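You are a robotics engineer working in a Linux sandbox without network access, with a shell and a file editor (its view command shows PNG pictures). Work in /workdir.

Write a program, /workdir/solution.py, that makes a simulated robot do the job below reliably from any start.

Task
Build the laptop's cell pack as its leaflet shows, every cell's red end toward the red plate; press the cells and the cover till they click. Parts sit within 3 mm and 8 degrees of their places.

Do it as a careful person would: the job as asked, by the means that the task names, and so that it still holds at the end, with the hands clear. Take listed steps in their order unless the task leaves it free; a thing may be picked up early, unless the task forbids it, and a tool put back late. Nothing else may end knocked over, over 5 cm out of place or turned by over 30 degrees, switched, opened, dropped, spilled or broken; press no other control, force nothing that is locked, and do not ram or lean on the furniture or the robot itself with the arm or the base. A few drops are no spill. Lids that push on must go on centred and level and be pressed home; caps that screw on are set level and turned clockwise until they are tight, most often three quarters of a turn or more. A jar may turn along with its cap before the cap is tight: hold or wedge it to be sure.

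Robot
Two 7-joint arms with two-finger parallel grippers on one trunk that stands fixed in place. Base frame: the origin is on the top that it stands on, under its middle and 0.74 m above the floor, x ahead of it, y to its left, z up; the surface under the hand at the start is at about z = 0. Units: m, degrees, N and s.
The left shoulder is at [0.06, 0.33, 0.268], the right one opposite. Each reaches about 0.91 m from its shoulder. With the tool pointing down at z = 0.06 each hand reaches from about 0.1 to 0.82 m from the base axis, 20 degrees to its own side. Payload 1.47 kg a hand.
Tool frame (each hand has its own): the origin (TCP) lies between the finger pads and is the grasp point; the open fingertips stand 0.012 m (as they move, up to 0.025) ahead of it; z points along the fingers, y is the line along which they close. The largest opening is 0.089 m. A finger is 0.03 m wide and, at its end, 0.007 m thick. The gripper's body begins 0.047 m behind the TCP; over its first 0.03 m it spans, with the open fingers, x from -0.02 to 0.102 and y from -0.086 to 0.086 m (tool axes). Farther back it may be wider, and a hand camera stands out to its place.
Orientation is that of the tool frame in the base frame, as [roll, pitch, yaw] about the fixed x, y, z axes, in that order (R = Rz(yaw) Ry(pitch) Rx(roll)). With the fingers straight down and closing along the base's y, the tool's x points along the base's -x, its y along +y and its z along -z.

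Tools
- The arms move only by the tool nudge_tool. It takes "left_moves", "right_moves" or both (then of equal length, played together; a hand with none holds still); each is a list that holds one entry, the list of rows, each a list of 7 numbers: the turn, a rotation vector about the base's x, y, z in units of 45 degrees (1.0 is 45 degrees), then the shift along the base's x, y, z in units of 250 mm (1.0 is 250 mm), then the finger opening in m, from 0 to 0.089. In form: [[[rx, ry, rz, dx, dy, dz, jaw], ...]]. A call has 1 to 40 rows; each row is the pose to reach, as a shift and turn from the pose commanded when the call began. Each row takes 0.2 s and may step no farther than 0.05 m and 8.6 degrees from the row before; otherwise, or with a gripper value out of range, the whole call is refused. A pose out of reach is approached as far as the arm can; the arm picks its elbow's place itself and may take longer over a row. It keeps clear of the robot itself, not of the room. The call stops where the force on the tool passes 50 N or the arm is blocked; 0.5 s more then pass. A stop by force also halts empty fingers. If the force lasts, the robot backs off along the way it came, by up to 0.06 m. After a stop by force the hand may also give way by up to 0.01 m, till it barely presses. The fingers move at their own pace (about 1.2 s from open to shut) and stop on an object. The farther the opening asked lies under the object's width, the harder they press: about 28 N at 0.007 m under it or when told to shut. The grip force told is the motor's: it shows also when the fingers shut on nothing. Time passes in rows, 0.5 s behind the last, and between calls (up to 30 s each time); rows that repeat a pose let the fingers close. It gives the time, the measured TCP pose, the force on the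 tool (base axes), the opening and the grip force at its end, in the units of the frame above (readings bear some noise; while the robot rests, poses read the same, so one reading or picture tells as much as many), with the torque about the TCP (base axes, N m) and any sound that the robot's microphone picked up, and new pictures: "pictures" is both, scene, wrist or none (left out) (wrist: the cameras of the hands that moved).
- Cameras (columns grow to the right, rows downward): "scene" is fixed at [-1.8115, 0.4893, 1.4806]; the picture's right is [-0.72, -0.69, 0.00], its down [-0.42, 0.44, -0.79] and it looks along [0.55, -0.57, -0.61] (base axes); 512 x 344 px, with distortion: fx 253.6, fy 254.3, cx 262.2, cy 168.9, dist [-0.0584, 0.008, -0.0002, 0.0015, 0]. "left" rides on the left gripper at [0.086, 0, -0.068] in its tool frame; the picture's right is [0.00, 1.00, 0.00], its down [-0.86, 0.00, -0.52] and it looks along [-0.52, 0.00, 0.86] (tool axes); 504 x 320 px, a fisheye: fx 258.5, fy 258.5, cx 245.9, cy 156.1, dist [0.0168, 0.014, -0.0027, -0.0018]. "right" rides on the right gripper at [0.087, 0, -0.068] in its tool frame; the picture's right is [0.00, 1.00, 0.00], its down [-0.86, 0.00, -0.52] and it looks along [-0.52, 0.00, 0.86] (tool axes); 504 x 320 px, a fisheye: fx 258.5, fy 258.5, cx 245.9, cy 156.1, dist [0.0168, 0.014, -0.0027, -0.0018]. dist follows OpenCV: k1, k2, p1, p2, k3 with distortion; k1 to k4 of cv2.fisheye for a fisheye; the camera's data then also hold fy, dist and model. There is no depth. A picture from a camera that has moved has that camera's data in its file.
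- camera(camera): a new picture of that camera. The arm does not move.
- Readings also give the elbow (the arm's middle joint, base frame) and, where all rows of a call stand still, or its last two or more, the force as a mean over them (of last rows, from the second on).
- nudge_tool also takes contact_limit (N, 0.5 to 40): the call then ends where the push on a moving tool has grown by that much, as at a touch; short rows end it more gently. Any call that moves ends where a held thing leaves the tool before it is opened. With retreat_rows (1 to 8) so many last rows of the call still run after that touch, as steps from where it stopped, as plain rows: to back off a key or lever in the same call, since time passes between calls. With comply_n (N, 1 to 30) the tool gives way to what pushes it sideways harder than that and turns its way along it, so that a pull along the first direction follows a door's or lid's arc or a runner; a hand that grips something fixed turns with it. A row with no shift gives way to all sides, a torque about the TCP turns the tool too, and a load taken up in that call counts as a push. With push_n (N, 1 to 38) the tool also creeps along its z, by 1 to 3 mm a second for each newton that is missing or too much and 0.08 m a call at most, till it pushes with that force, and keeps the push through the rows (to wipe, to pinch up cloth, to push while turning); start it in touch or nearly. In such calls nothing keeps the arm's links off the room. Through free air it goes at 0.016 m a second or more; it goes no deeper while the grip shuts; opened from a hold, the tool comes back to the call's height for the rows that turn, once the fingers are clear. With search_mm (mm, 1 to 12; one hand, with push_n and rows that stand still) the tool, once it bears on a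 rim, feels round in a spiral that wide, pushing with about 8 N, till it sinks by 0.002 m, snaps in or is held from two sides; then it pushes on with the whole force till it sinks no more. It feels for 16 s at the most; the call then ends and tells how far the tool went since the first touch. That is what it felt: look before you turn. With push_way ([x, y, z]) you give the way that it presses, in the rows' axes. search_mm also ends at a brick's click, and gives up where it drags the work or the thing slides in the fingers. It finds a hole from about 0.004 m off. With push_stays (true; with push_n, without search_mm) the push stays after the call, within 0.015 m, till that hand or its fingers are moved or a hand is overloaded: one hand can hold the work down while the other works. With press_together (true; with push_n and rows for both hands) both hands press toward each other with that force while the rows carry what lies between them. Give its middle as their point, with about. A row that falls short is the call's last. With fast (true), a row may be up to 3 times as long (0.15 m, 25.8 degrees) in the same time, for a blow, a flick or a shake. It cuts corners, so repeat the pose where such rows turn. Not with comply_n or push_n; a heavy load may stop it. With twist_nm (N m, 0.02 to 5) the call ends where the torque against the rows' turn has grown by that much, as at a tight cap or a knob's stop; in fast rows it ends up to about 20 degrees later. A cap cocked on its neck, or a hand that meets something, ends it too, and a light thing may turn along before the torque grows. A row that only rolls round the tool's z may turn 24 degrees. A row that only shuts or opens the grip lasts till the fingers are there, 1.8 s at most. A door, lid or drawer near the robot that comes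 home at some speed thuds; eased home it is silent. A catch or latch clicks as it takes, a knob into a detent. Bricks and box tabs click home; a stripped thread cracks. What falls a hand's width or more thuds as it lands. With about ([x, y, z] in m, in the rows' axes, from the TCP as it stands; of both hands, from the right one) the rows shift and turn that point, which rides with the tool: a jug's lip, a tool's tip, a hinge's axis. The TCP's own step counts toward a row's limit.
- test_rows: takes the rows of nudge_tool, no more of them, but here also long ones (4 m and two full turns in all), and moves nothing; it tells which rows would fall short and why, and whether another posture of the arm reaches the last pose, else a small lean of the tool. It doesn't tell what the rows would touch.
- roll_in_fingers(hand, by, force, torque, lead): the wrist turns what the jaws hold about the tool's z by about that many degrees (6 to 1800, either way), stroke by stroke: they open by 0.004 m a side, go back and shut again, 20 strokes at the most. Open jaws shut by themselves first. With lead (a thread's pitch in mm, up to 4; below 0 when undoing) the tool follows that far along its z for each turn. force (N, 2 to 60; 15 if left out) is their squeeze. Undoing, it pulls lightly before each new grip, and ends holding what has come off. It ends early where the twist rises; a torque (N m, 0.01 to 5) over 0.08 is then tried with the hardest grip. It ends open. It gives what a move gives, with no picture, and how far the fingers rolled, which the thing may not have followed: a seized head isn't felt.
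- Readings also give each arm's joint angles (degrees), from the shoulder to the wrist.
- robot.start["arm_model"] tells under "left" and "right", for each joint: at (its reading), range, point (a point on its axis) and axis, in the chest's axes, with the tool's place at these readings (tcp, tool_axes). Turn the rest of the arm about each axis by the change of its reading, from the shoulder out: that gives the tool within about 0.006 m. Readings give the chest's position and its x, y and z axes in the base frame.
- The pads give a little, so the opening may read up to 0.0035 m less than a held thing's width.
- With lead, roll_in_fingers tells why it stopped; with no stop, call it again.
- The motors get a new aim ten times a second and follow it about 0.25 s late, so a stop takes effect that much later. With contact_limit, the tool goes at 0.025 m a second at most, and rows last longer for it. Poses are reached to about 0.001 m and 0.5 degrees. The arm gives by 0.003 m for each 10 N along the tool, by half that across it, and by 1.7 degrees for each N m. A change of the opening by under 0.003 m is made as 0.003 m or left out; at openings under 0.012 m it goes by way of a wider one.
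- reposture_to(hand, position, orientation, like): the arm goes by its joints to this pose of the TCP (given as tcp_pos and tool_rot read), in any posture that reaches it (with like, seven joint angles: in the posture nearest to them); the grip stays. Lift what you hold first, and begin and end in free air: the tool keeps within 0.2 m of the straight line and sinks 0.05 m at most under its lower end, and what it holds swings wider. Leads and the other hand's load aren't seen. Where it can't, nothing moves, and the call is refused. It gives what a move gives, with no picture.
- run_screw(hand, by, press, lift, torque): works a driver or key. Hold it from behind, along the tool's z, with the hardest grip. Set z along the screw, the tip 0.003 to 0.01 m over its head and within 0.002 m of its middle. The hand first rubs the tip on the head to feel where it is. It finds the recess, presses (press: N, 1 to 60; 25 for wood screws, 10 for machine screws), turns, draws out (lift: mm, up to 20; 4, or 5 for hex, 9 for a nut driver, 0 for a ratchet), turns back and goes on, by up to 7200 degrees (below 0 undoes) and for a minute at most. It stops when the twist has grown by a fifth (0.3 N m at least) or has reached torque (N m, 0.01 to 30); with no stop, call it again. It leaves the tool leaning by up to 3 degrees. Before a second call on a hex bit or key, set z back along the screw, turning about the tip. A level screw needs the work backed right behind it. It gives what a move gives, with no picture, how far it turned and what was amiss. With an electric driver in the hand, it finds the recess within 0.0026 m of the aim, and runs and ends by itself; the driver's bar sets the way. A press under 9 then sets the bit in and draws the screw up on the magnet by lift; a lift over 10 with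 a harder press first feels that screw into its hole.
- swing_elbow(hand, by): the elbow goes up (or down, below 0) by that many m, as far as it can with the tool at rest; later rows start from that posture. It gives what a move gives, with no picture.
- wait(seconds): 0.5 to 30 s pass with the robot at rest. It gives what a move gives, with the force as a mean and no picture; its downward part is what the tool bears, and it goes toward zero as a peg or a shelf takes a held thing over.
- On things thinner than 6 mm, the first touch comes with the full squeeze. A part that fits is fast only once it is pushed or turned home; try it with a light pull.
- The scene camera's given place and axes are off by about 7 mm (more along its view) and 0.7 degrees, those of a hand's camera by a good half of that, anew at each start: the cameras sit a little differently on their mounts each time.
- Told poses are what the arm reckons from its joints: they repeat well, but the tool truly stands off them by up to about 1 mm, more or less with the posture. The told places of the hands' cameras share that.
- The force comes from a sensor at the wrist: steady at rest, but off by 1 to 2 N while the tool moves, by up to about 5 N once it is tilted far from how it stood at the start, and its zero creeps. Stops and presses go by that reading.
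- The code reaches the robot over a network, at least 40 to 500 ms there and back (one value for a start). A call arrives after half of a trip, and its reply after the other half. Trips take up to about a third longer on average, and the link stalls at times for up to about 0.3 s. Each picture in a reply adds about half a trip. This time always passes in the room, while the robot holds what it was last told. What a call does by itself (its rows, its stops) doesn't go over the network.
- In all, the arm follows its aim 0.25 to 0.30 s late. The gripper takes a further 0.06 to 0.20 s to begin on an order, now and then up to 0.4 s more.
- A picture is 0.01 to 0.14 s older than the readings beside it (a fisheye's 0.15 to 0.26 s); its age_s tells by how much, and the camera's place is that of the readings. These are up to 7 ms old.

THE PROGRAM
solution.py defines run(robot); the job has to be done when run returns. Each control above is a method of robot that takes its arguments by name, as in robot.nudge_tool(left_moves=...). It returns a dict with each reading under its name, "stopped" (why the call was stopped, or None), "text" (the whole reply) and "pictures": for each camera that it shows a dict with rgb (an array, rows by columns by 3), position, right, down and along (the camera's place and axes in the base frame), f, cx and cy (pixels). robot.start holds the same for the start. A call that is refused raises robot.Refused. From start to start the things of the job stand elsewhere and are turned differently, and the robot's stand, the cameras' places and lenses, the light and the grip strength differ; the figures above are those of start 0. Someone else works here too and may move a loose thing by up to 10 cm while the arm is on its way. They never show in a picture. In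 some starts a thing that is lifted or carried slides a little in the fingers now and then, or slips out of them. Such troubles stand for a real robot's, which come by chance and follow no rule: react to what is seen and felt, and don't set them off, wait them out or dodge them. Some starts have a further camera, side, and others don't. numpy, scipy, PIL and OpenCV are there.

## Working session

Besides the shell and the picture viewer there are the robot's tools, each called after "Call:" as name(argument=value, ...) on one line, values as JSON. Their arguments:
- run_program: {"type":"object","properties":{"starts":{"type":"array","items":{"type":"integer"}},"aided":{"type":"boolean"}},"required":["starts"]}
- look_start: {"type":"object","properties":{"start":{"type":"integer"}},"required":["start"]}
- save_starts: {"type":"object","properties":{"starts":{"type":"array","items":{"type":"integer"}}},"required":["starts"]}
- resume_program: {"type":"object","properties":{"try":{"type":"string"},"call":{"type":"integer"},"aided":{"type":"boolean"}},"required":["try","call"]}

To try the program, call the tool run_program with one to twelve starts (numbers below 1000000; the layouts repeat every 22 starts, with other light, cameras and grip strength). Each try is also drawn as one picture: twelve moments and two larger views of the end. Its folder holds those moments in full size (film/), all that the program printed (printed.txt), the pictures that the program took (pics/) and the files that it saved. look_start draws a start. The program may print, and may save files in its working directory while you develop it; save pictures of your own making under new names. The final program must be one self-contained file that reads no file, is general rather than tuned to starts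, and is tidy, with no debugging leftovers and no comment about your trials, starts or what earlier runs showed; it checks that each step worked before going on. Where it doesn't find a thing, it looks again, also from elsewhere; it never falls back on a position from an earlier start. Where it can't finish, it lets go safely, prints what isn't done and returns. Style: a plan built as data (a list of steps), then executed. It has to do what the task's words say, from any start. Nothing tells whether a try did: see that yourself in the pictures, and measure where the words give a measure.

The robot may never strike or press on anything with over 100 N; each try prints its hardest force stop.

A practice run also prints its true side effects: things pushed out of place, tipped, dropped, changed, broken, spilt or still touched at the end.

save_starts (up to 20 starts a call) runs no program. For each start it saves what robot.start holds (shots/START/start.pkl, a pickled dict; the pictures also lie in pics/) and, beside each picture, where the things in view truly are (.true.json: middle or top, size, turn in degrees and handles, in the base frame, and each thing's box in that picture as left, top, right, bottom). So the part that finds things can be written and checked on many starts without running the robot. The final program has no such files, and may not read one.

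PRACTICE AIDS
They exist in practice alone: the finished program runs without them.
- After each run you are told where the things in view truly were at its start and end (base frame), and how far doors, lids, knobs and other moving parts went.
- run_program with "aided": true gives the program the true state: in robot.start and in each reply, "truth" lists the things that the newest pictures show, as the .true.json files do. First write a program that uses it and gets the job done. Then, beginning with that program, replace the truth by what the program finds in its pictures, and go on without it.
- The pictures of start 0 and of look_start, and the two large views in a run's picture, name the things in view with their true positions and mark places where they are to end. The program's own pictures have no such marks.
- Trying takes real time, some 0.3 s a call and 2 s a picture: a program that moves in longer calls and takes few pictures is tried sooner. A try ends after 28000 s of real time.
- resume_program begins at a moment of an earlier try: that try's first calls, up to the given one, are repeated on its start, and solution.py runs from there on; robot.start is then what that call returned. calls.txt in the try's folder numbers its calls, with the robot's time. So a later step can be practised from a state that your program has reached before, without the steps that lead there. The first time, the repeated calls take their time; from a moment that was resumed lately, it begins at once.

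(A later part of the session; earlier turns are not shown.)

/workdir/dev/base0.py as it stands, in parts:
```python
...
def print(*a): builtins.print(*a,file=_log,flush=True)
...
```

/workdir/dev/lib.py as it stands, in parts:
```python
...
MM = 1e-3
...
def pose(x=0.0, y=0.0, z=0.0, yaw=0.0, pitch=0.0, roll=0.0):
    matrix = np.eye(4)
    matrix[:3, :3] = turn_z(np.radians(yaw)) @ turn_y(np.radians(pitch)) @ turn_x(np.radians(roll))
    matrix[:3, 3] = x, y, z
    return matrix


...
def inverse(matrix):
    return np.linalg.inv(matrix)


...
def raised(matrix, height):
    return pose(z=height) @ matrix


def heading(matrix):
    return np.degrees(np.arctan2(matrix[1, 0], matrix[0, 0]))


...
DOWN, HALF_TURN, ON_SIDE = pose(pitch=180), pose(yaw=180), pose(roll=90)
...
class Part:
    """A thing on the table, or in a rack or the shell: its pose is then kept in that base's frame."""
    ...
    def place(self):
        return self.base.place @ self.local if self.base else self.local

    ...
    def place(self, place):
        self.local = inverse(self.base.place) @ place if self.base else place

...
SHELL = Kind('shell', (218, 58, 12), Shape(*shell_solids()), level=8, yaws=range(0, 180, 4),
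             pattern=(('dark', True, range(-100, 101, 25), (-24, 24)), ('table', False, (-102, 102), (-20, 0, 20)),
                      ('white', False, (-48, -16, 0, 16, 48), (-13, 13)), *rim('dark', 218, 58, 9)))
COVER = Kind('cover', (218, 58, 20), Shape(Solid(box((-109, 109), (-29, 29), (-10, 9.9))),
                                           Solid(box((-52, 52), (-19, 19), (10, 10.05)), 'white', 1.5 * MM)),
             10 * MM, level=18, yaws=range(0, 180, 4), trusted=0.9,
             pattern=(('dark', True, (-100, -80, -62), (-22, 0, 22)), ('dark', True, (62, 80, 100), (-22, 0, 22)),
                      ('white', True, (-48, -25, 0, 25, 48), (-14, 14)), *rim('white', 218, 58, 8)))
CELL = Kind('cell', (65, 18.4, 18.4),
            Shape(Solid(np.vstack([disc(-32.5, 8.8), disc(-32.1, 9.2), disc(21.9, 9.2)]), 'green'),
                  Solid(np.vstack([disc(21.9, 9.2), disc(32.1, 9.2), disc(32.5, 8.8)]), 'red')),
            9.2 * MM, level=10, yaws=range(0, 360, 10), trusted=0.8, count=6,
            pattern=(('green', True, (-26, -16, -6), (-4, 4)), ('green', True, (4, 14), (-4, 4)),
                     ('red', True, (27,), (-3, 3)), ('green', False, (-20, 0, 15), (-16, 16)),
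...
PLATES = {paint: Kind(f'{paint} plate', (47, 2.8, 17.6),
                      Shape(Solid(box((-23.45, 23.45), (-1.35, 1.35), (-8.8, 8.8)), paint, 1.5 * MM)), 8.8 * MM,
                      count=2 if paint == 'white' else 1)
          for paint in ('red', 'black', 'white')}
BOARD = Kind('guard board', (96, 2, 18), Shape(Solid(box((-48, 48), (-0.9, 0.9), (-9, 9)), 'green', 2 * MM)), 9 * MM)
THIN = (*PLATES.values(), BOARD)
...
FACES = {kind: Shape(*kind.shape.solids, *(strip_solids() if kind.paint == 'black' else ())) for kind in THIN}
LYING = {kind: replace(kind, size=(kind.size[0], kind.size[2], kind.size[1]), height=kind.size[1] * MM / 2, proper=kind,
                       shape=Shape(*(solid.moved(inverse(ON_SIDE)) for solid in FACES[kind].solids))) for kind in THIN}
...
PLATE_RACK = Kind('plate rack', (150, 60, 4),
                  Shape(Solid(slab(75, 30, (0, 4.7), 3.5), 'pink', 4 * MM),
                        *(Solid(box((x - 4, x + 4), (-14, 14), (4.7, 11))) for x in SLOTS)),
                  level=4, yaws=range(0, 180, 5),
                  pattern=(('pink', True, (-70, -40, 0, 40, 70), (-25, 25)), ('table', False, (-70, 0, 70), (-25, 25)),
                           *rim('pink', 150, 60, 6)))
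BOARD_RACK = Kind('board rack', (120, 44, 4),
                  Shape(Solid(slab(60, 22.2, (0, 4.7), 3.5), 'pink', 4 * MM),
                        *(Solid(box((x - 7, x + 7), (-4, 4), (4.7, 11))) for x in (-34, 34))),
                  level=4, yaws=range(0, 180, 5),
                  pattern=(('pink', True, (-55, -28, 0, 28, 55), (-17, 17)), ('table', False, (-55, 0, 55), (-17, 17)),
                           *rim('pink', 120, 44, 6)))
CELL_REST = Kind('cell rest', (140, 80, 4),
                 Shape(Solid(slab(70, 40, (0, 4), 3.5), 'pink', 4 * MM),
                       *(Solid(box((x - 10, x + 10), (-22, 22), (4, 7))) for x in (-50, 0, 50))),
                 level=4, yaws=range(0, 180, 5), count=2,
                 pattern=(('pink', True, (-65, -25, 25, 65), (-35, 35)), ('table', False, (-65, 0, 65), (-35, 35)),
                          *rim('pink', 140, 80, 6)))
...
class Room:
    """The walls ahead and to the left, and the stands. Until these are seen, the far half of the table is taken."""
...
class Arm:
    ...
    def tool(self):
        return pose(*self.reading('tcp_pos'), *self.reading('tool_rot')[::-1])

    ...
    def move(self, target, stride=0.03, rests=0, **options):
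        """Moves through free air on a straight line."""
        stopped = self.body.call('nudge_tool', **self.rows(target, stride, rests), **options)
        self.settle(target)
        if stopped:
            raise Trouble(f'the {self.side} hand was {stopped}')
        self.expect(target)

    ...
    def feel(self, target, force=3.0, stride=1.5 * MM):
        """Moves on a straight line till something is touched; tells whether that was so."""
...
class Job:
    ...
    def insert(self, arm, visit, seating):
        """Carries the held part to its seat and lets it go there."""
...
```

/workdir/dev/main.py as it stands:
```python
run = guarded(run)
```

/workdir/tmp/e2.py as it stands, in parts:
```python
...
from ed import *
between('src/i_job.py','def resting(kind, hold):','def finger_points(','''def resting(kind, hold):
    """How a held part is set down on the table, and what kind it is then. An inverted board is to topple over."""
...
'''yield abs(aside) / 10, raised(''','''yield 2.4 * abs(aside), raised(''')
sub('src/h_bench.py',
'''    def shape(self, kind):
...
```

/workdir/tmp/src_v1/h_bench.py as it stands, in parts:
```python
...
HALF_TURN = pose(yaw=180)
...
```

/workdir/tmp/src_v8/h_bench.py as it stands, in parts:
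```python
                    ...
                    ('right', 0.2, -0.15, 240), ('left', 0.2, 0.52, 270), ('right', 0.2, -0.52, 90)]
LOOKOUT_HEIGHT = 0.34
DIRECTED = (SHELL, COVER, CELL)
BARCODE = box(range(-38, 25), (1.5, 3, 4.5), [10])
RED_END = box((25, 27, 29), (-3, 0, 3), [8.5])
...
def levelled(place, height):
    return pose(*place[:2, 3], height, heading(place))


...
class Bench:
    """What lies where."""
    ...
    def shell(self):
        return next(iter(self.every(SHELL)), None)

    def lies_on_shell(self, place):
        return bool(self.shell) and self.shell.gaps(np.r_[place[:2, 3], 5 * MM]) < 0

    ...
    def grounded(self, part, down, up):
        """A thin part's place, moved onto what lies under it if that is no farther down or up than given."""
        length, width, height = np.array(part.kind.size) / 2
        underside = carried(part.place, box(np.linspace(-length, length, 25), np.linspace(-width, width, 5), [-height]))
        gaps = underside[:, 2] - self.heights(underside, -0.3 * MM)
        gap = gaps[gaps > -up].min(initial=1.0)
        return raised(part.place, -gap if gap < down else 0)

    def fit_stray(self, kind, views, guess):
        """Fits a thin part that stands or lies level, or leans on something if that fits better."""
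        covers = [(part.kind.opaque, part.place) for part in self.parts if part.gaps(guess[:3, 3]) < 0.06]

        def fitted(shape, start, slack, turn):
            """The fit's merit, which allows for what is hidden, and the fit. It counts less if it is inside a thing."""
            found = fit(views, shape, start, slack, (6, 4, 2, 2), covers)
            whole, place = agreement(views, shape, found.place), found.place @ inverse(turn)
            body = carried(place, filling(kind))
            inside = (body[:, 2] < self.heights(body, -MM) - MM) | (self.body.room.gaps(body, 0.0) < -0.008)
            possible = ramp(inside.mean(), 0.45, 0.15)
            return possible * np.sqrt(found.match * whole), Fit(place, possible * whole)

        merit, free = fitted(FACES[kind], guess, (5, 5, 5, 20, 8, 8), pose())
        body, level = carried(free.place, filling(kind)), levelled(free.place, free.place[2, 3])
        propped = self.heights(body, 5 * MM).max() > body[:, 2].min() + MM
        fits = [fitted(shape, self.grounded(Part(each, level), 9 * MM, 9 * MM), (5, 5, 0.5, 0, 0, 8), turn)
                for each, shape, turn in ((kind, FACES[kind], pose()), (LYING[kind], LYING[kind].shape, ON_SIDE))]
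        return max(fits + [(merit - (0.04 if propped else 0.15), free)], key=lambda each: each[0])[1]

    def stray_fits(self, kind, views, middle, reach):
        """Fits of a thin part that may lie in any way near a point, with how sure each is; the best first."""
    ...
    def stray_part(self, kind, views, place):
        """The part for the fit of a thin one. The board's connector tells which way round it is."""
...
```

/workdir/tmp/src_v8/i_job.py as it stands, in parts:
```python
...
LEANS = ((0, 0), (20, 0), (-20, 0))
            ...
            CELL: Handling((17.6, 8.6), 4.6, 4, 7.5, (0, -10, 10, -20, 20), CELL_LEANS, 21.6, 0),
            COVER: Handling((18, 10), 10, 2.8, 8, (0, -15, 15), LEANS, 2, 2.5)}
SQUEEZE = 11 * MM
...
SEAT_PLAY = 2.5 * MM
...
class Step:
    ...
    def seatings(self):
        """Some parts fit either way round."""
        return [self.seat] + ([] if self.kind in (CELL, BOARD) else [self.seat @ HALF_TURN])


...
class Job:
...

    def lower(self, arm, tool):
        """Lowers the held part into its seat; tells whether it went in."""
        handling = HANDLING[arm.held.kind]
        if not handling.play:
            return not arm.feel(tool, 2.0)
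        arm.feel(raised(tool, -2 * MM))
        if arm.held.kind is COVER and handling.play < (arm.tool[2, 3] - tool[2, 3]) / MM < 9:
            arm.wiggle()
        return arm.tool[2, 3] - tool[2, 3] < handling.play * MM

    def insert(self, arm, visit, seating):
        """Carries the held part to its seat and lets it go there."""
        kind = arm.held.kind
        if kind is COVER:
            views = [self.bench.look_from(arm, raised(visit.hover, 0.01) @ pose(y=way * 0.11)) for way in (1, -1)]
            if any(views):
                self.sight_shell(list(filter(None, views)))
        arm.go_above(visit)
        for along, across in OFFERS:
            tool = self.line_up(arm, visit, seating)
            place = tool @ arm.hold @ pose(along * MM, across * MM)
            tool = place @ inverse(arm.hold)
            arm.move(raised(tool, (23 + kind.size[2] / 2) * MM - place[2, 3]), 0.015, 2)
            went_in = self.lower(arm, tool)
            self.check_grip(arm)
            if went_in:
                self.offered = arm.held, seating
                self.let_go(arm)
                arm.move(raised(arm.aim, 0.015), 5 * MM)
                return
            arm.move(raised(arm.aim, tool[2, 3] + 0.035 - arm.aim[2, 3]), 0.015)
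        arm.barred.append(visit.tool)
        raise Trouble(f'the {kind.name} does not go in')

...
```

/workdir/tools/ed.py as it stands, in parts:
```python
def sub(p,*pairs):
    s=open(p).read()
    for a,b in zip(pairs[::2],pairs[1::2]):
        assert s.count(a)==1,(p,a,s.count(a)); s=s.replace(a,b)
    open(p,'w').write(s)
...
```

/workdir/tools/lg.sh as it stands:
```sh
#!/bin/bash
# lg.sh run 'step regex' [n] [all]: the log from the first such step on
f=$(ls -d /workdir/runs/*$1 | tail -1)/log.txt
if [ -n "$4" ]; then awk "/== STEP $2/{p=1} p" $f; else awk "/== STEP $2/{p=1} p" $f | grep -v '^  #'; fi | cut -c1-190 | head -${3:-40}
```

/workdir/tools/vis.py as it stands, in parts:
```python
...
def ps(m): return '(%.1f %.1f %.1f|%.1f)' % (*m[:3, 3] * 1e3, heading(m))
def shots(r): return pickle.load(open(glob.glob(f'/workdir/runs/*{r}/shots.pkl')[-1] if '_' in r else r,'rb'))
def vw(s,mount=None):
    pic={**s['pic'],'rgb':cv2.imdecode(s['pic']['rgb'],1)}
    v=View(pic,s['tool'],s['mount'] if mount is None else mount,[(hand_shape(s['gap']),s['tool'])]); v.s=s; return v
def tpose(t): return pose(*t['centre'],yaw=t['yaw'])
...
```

```bash
cd /workdir; tools/lg.sh 050_start47 'second' 36 all | grep -v ' rep [lr]' | cut -c1-150
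```

```text
== STEP second white plate cpu 50
 take white plate (347.2 316.4 13.8|-161.0) left grasp (0.0 0.0 27.2|180.0) lean -0 0 open 18 cost 0.0 0.9 ['0.7']
  #161 t336 nud l d[0. 0. 0.] r0.0 n1 -> [347.5 316.6 110.6] g17.9 F[ 0.1 -0.3 -0.1]  
  #162 t337 nud l d[0. 0. 0.] r0.0 n1 PIC49 -> [347.4 316.5 110.6] g17.9 F[ 0.2 -0.4  0. ]  
   track plate rack True (367.1 259.9 0.0|109.1) p-0.0 ERR[-0.1 -0.0 0.0|-179.9] tilt0 1.00
   track white plate True (348.6 317.0 13.8|-160.9) p-0.0 ERR[-0.5 0.2 -0.2|-179.9] tilt0 0.82
  #163 t338 nud l d[  1.32   0.59 -38.  ] r0.1 n4 PIC50 -> [348.4 317.8  73.5] g17.9 F[ 0.4 -0.5  0.3]  
   track plate rack True (367.1 260.1 0.0|109.1) p-0.0 ERR[0.0 -0.2 0.0|-179.9] tilt0 0.99
   track white plate True (348.6 317.2 13.8|-160.9) p-0.0 ERR[-0.7 0.0 -0.2|-179.9] tilt0 0.82
  #164 t340 nud l d[  0.08   0.09 -12.  ] r0.0 n1 -> [348.9 317.3  61.4] g17.9 F[ 0.1 -0.2  0. ]  
  #165 t342 nud l d[  0.   0. -20.] r0.0 n7 lim4 -> [348.3 317.2  40.7] g17.9 F[0.6 0.2 0.2]  
  #166 t343 nud l d[0. 0. 0.] r0.0 n1 -> [348.4 317.2  40.8] g2.9 F[0.6 0.2 0.2]  
  #167 t344 nud l d[-0.24  0.01 14.81] r0.1 n3 -> [348.6 317.2  55.7] g2.9 F[ 0.2 -0.2  0.2]  
  #168 t346 nud l d[ 0.24 -0.01 55.19] r0.1 n2 -> [348.3 317.1 111.1] g2.9 F[ 0.1 -0.2 -0.4]  
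 insert
  #171 t352 nud l d[0. 0. 0.] r0.0 n1 PIC51 -> [175.6  66.1 108.1] g2.9 F[ 0.3 -0.4  0.2]  
   track shell True (163.4 34.2 0.0|-114.4) p-0.0 ERR[-0.3 0.3 0.0|0.6] tilt0 0.78
  #172 t353 nud l d[  0.3    0.25 -35.  ] r0.0 n4 PIC52 -> [176.1  66.5  73.4] g2.9 F[ 0.2  0.  -0.2]  
   track shell True (163.4 33.7 0.0|-114.5) p-0.0 ERR[0.1 0.5 0.0|0.5] tilt0 0.80
   book white plate ERR[-1.2 0.2 0.4|179.7] tilt0
  #173 t355 nud l d[  0.05  -0.46 -14.5 ] r0.1 n3 -> [176.2  65.9  59.1] g2.9 F[ 0.3 -0.5 -0.1]  
  #174 t359 nud l d[  0.    0.  -22.5] r0.0 n15 lim3 -> [176.4  65.   38.1] g2.9 F[ 0.2 -0.6  0.7]  STOP stopped in row 15 (left hand): the force on t
  #175 t360 nud l d[0. 0. 0.] r0.0 n1 -> [176.4  66.4  38.2] g12.8 F[ 0.3 -0.5  0. ]  
  #176 t361 nud l d[ 0.  0. 15.] r0.0 n3 -> [175.8  65.7  53.4] g12.8 F[-0.3 -0.1 -0.1]  
 press_home
   over left (-34.5 -2.0 44.6|-90.0) lean 0
  #177 t363 nud l d[-0.47  0.94 21.5 ] r0.3 n3 PIC53 -> [176.1  66.8  75. ] g12.8 F[ 0.  -0.1  0. ]  
   track shell True (163.8 33.9 0.0|-114.4) p-0.0 ERR[-0.2 0.7 0.0|0.6] tilt0 0.80
  #178 t364 nud l d[ 0.27  0.04 -5.  ] r0.1 n1 -> [176.5  66.9  69.7] g12.8 F[ 0.4 -0.2  0.3]  
  #179 t365 nud l d[0. 0. 0.] r0.0 n1 -> [176.4  67.   69.7] g0.0 F[0.5 0.  0.1]  
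  #180 t369 nud l d[  0.    -0.06 -29.  ] r0.0 n15 lim3 -> [176.4  66.3  44.1] g0.0 F[ 0.2 -0.2  0.5]  STOP stopped in row 15 (left hand): the force o
  #181 t370 nud l d[ 0.  0. 10.] r0.0 n3 -> [176.   66.6  53.9] g0.0 F[ 0.2 -0.1  0.1]  
  #182 t371 nud l d[ 0.   0.  46.1] r0.0 n2 -> [175.7  66.8 100.5] g0.0 F[ 0.5 -0.1 -0.2]  
```

```bash
cd /workdir; tools/lg.sh 050_start49 'cover' 300 | grep -v 'STEP\|!! STOP' | cut -c1-130 | awk '!/hold cover  \[/' | head -24; tools/lg.sh 050_start49 'first' 300 | grep 'track shell\|shove\|TROUBLE\|stray \|register shell' | cut -c1-120 | head -16
```

```text
 take cover (436.7 -83.4 10.0|-112.1) right grasp (0.0 0.0 18.0|180.0) lean -0 0 open 76 cost 0.0 0.5 ['0.6']
   track cover True (438.4 -83.0 10.0|-112.2) p-0.0 ERR[-0.1 0.3 0.0|-0.2] tilt0 1.00 1.00 0.91 1.00 1.00 1.00
   track cover True (438.4 -83.0 10.0|-112.3) p-0.0 ERR[-0.2 0.4 0.0|-0.3] tilt0 1.00 1.00 0.84 1.00 1.00 1.00
 insert
   track shell True (246.1 -80.5 0.0|-117.5) p-0.0 ERR[-0.4 -0.1 0.0|-0.5] tilt0 0.76
   hold cover CHANGED [-1.1 -0.0 -5.4|p-0.8 y-0.0] 0.70 0.84 0.65 0.44 0.47 0.32
   book cover ERR[-1.7 0.1 2.5|-0.4] tilt1
   wiggled (245.8 -82.1 42.0|62.5)
   book cover ERR[-1.3 0.5 2.9|-0.5] tilt1
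   wiggled (245.1 -83.0 42.1|62.7)
   book cover ERR[-1.3 -0.5 2.4|-0.4] tilt1
   book cover ERR[-1.4 -0.1 2.5|-0.4] tilt1
   book cover ERR[-1.0 0.1 3.0|0.2] tilt0
   book cover ERR[-1.1 -0.5 2.2|-0.3] tilt0
   wiggled (244.0 -84.0 42.0|62.6)
   book cover ERR[-1.4 0.1 2.0|0.4] tilt0
   book cover ERR[-0.7 -0.2 2.3|0.4] tilt0
   wiggled (248.2 -81.6 41.7|62.5)
   book cover ERR[-1.0 -0.0 2.4|-0.4] tilt1
!! TROUBLE in insert : the cover does not go in
 insert
   track shell True (247.9 -82.2 0.0|-117.8) p-0.0 ERR[1.2 0.5 0.0|-0.8] tilt0 0.79
   book cover ERR[-1.1 0.0 2.7|0.5] tilt0
   wiggled (248.5 -80.4 41.6|-117.9)
   track shell True (302.6 -93.8 0.0|-97.3) p-0.0 ERR[-0.1 -0.4 0.0|-0.3] tilt0 0.84
!! TROUBLE in move : the left hand was stopped in row 4 (left hand): the held thing left the tool; the commanded pose is
   track shell True (302.4 -93.6 0.0|-97.3) p-0.0 ERR[-0.3 -0.6 0.0|-0.3] tilt0 0.81
!! stray white plate leaning (299.2 -125.8 8.9|172.7) t16 raw z11.8 ERR[-0.76  2.24 -2.05] tilt0
   track shell True (302.4 -93.7 0.0|-97.3) p-0.0 ERR[-0.2 -0.6 0.0|-0.3] tilt0 0.78
!! stray white plate leaning (300.1 -125.6 8.8|172.8) t20 raw z11.6 ERR[ 0.06  2.45 -2.24] tilt0
!! TROUBLE in take : the white plate is not where it was
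   track shell True (302.2 -93.6 0.0|-97.2) p-0.0 ERR[-0.3 -0.8 0.0|-0.2] tilt0 0.85
!! stray white plate leaning (299.8 -125.2 12.2|172.7) t22 raw z12.2 ERR[-0.21  2.85  1.2 ] tilt0
!! TROUBLE in take : the white plate is not where it was
!! TROUBLE in take : the white plate is not where it was
   track shell True (302.8 -93.7 0.0|-97.2) p-0.0 ERR[-0.3 -0.3 0.0|-0.2] tilt0 0.84
!! stray white plate leaning (300.0 -131.4 12.7|-7.2) t26 raw z12.7 ERR[ 0.02 -3.41  1.68] tilt0
 shove
   track shell False (302.8 -93.7 0.0|-97.2) p-0.0 ERR[4.4 57.8 0.0|19.8] tilt0 0.04 0.05 0.04
!! stray white plate standing (228.3 -111.4 8.8|-27.4) t0 raw z11.0 ERR[-0.68 -0.35 -2.2 ] tilt0
```

```bash
cd /workdir; cat > tools/seats.py <<'E'
# seats.py RUN: true poses of thin parts in the shell's frame, whenever they change
import sys; sys.path.insert(0,'/workdir/tools')
from vis import *
S=shots(sys.argv[1]); last={}; shell=None
for n,s in enumerate(S):
    for t in s['truth']:
        if 'lower battery' in t['name']: shell=tpose(t)
    for t in s['truth']:
        if shell is not None and ('contact plate' in t['name'] or 'guard' in t['name']) and 'centre' in t:
            p=(inverse(shell)@tpose(t))[:3,3]*1e3; p[2]+=6
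            if abs(p[0])<115 and abs(p[1])<30 and p[2]<20:
                k=(t['name'][:5],int(round(p[0]/34.5)))
                if k not in last or np.linalg.norm(last[k]-p)>1.6: last[k]=p; print(n,'#%d'%s['call'],s['tag'],k[0],p.round(1),'yaw',(t['yaw']-heading(shell)+90)%180-90,'tilt',t['tilt'])
E
python3 tools/seats.py 050_start47 | cut -c1-110 | head -14; tools/lg.sh 050_start47 'guard' 34 all | grep -v ' rep [lr]' | sed -n 12,26p | cut -c1-140
```

```text
26 #65 red plate red c [102.9  -0.6  11. ] yaw 1.0 tilt 0
43 #126 black plate black [-103.5   -1.2   11. ] yaw 1.0000000000000142 tilt 0
43 #126 black plate red c [104.2  -2.9  11. ] yaw 1.4210854715202004e-14 tilt 0
48 #154 first white plate white [34.9 -1.4 11. ] yaw 1.0 tilt 0
48 #154 first white plate red c [104.2  -1.1  11. ] yaw 1.0 tilt 0
53 #177 second white plate white [-34.   -0.4  11. ] yaw 1.0 tilt 0
61 #213 guard board white [-34.    1.8  11. ] yaw 1.0 tilt 0
147 #559 guard board black [-102.5   -2.6   11. ] yaw 1.0 tilt 0
  #192 t389 nud r d[0. 0. 0.] r0.0 n1 -> [ 427.5 -135.3   42.4] g2.6 F[0.7 0.1 0.3]  
  #193 t390 nud r d[-0.02 -0.   15.43] r0.1 n4 -> [ 427.3 -135.4   57.4] g2.6 F[ 0.6 -0.1 -0.3]  
  #194 t392 nud r d[ 0.02  0.   54.57] r0.1 n2 -> [ 427.4 -134.6  111.7] g2.6 F[ 0.4  0.  -0.1]  
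 insert
  #196 t395 nud r d[0. 0. 0.] r0.0 n1 PIC56 -> [185.5  24.9 109.7] g2.6 F[ 0.5  0.  -0.2]  
   track shell True (163.0 33.6 0.0|-113.1) p-0.0 ERR[0.3 0.2 0.0|1.9] tilt0 0.86
  #197 t397 nud r d[ -0.5    0.12 -35.  ] r1.3 n4 PIC57 -> [184.6  24.2  74.5] g2.6 F[0.6 0.  0.4]  
   track shell True (162.8 33.5 0.0|-113.2) p-0.0 ERR[0.5 -0.0 0.0|1.8] tilt0 0.89
   book guard board ERR[0.8 0.0 0.1|-0.3] tilt1
  #198 t399 nud r d[ -0.3   -0.12 -14.5 ] r0.1 n3 -> [183.8  24.4  60.2] g2.6 F[ 0.5  0.  -0.1]  
  #199 t400 nud r d[  0.    0.  -22.5] r0.0 n16 lim3 -> [184.2  25.2  56.8] g2.6 F[0.5 0.  1.2]  STOP stopped in row 5 (right hand): the for
  #200 t401 nud r d[ 0.    0.   18.13] r0.0 n2 -> [184.2  24.7  74.5] g2.6 F[ 0.6  0.  -0.5]  
  #201 t402 nud r d[0. 0. 0.] r0.0 n1 PIC58 -> [184.3  24.7  74.4] g2.6 F[ 0.7  0.1 -0.4]  
   track shell True (162.8 33.7 0.0|-113.2) p-0.0 ERR[0.4 -0.1 0.0|1.8] tilt0 0.89
   book guard board ERR[0.5 -0.4 -0.0|-0.3] tilt1
```

```bash
cd /workdir; cat > tmp/e3.py <<'E'
import sys; sys.path.insert(0,'/workdir/tools')
from ed import *
sub('src/h_bench.py',
'''        fits = [fitted(shape, self.grounded(Part(each, level), 9 * MM, 9 * MM), (5, 5, 0.5, 0, 0, 8), turn)
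                for each, shape, turn in ((kind, FACES[kind], pose()), (LYING[kind], LYING[kind].shape, ON_SIDE))]
''','''        starts = [(shape, self.grounded(Part(each, level), 9 * MM, 9 * MM), turn)
                  for each, shape, turn in ((kind, FACES[kind], pose()), (LYING[kind], LYING[kind].shape, ON_SIDE))]
        if self.lies_on_shell(level):
            starts.append((FACES[kind], levelled(level, SHELL_FLOOR + kind.height), pose()))
        fits = [fitted(shape, start, (5, 5, 0.5, 0, 0, 8), turn) for shape, start, turn in starts]
''',
'''LOOKOUT_HEIGHT = 0.34
''','''LOOKOUT_HEIGHT = 0.34
SHELL_FLOOR = 2.5 * MM
''')
sub('src/i_job.py',
'''        """Some parts fit either way round."""
        return [self.seat] + ([] if self.kind in (CELL, BOARD) else [self.seat @ HALF_TURN])
''','''        """The plates are the same either way round."""
        return [self.seat] + ([self.seat @ HALF_TURN] if self.kind in PLATES.values() else [])
''',
'''    def lower(self, arm, tool):
        """Lowers the held part into its seat; tells whether it went in."""
''','''    def clear_slot(self, arm, tool):
        """Brings the board in sideways over the shell's wall, so that it pushes the plates' ends out of its slot."""
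        level = raised(tool, 15 * MM + BOARD.height - (tool @ arm.hold)[2, 3])
        outside, inside = (pose(*self.bench.shell.place[:3, 1] * aside * MM) @ level for aside in (6, -0.8))
        arm.move(raised(outside, 8 * MM), 0.015)
        if not arm.feel(outside):
            arm.feel(inside)

    def lower(self, arm, tool):
        """Lowers the held part into its seat; tells whether it went in, as far as can be felt through it."""
''',
'''            tool = place @ inverse(arm.hold)
            arm.move(raised(tool, (23''','''            tool = place @ inverse(arm.hold)
            if kind is BOARD:
                self.clear_slot(arm, tool)
            arm.move(raised(tool, (23''',
'''        if arm.held.kind is COVER and handling.play < (arm.tool[2, 3] - tool[2, 3]) / MM < 9:
''','''        if arm.held.kind is COVER and SEAT_PLAY < arm.tool[2, 3] - tool[2, 3] < 9 * MM:
''',
'''(0, -15, 15), LEANS, 2, 2.5)}''','''(0, -15, 15), LEANS, 2, 5)}''')
E
python3 tmp/e3.py; tools/build.sh; python3 tools/unused.py
cat > tmp/v2.py <<'E'
import sys; sys.path.insert(0,'/workdir/tools')
from vis import *
import types
S=shots('050_start49'); K={k.name:k for k in (SHELL,COVER,CELL,*THIN,PLATE_RACK,BOARD_RACK,CELL_REST)}
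for s in S:
    for r in s.get('stray',[]):
        if r['reach']>.05: continue
        room=Room(); room.stands=r['stands']; room.walls=np.array([.9,1.])
        b=Bench(types.SimpleNamespace(room=room,random=np.random.default_rng(0))); b.parts=[Part(K[n],p) for n,p in r['parts']]
        vs=[vw(S[n]) for n in r['views']]; f=b.stray_fits(K[r['kind']],vs,r['middle'],r['reach'])
        p=b.stray_part(K[r['kind']],vs,f[0][1].place); print('%.2f m%.2f'%(f[0][0],f[0][1].match),ps(f[0][1].place),'tilt %.0f'%np.degrees(np.arccos(abs(f[0][1].place[2,2]))),p.kind is K[r['kind']],ps(p.place))
E
python3 tmp/v2.py; grep -h -B2 -A1 'wiggled' runs/04[56]*/log.txt runs/050*/log.txt | grep -o 'lim3 -> \[[^]]*\]\|wiggled ([^|]*' | awk '{gsub(/[\[\]]/,""); printf "%s%s", $NF, ($1=="wiggled"?"; ":">")}'
```

```text
unused globally: ['_', 'run']
undefined: set()
long: [] blank3: 0
0.33 m0.90 (299.0 -128.1 11.1|-7.1) tilt 0 True (299.0 -128.1 8.8|-7.1)
0.30 m0.87 (298.9 -128.2 10.8|-7.2) tilt 0 True (298.9 -128.2 8.8|-7.2)
0.28 m0.86 (298.9 -128.0 11.1|-7.1) tilt 0 True (298.9 -128.0 8.8|-7.1)
0.32 m0.89 (299.6 -128.1 11.2|-7.2) tilt 0 True (299.6 -128.1 8.8|-7.2)
0.34 m0.87 (299.6 -127.8 11.4|-7.2) tilt 0 True (299.6 -127.8 8.8|-7.2)
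0.35 m0.85 (228.3 -111.4 11.0|-27.4) tilt 0 True (228.3 -111.4 8.8|-27.4)
39.5>33.9; 40.2>34.7; 39.5>34.4; 43.2>42.0; 42.6>42.1; 46.2>42.0; 47.8>41.7; 47.7>41.6; 
```

```bash
cd /workdir && ls && cat tools/build.sh && wc -l src/*.py && tools/build.sh dev dev/main.py && python3 -m py_compile solution.py && echo ok
```

```text
dev
pics
runs
shots
solution.py
src
start0
tmp
tools
#!/bin/bash
# build.sh [dev]: joins src/*.py into lib.py (for tools) and solution.py
cd /workdir
cat src/*.py > dev/lib.py
if [ "$1" = dev ]; then cat dev/lib.py dev/hook.py $2 > solution.py; elif [ "$1" = final ]; then cp dev/lib.py solution.py; fi
   120 src/a_geometry.py
   131 src/b_arms.py
   262 src/d_vision.py
   183 src/e_shapes.py
   131 src/f_finding.py
   369 src/g_motion.py
   500 src/h_bench.py
   699 src/i_job.py
  2395 total
ok
```

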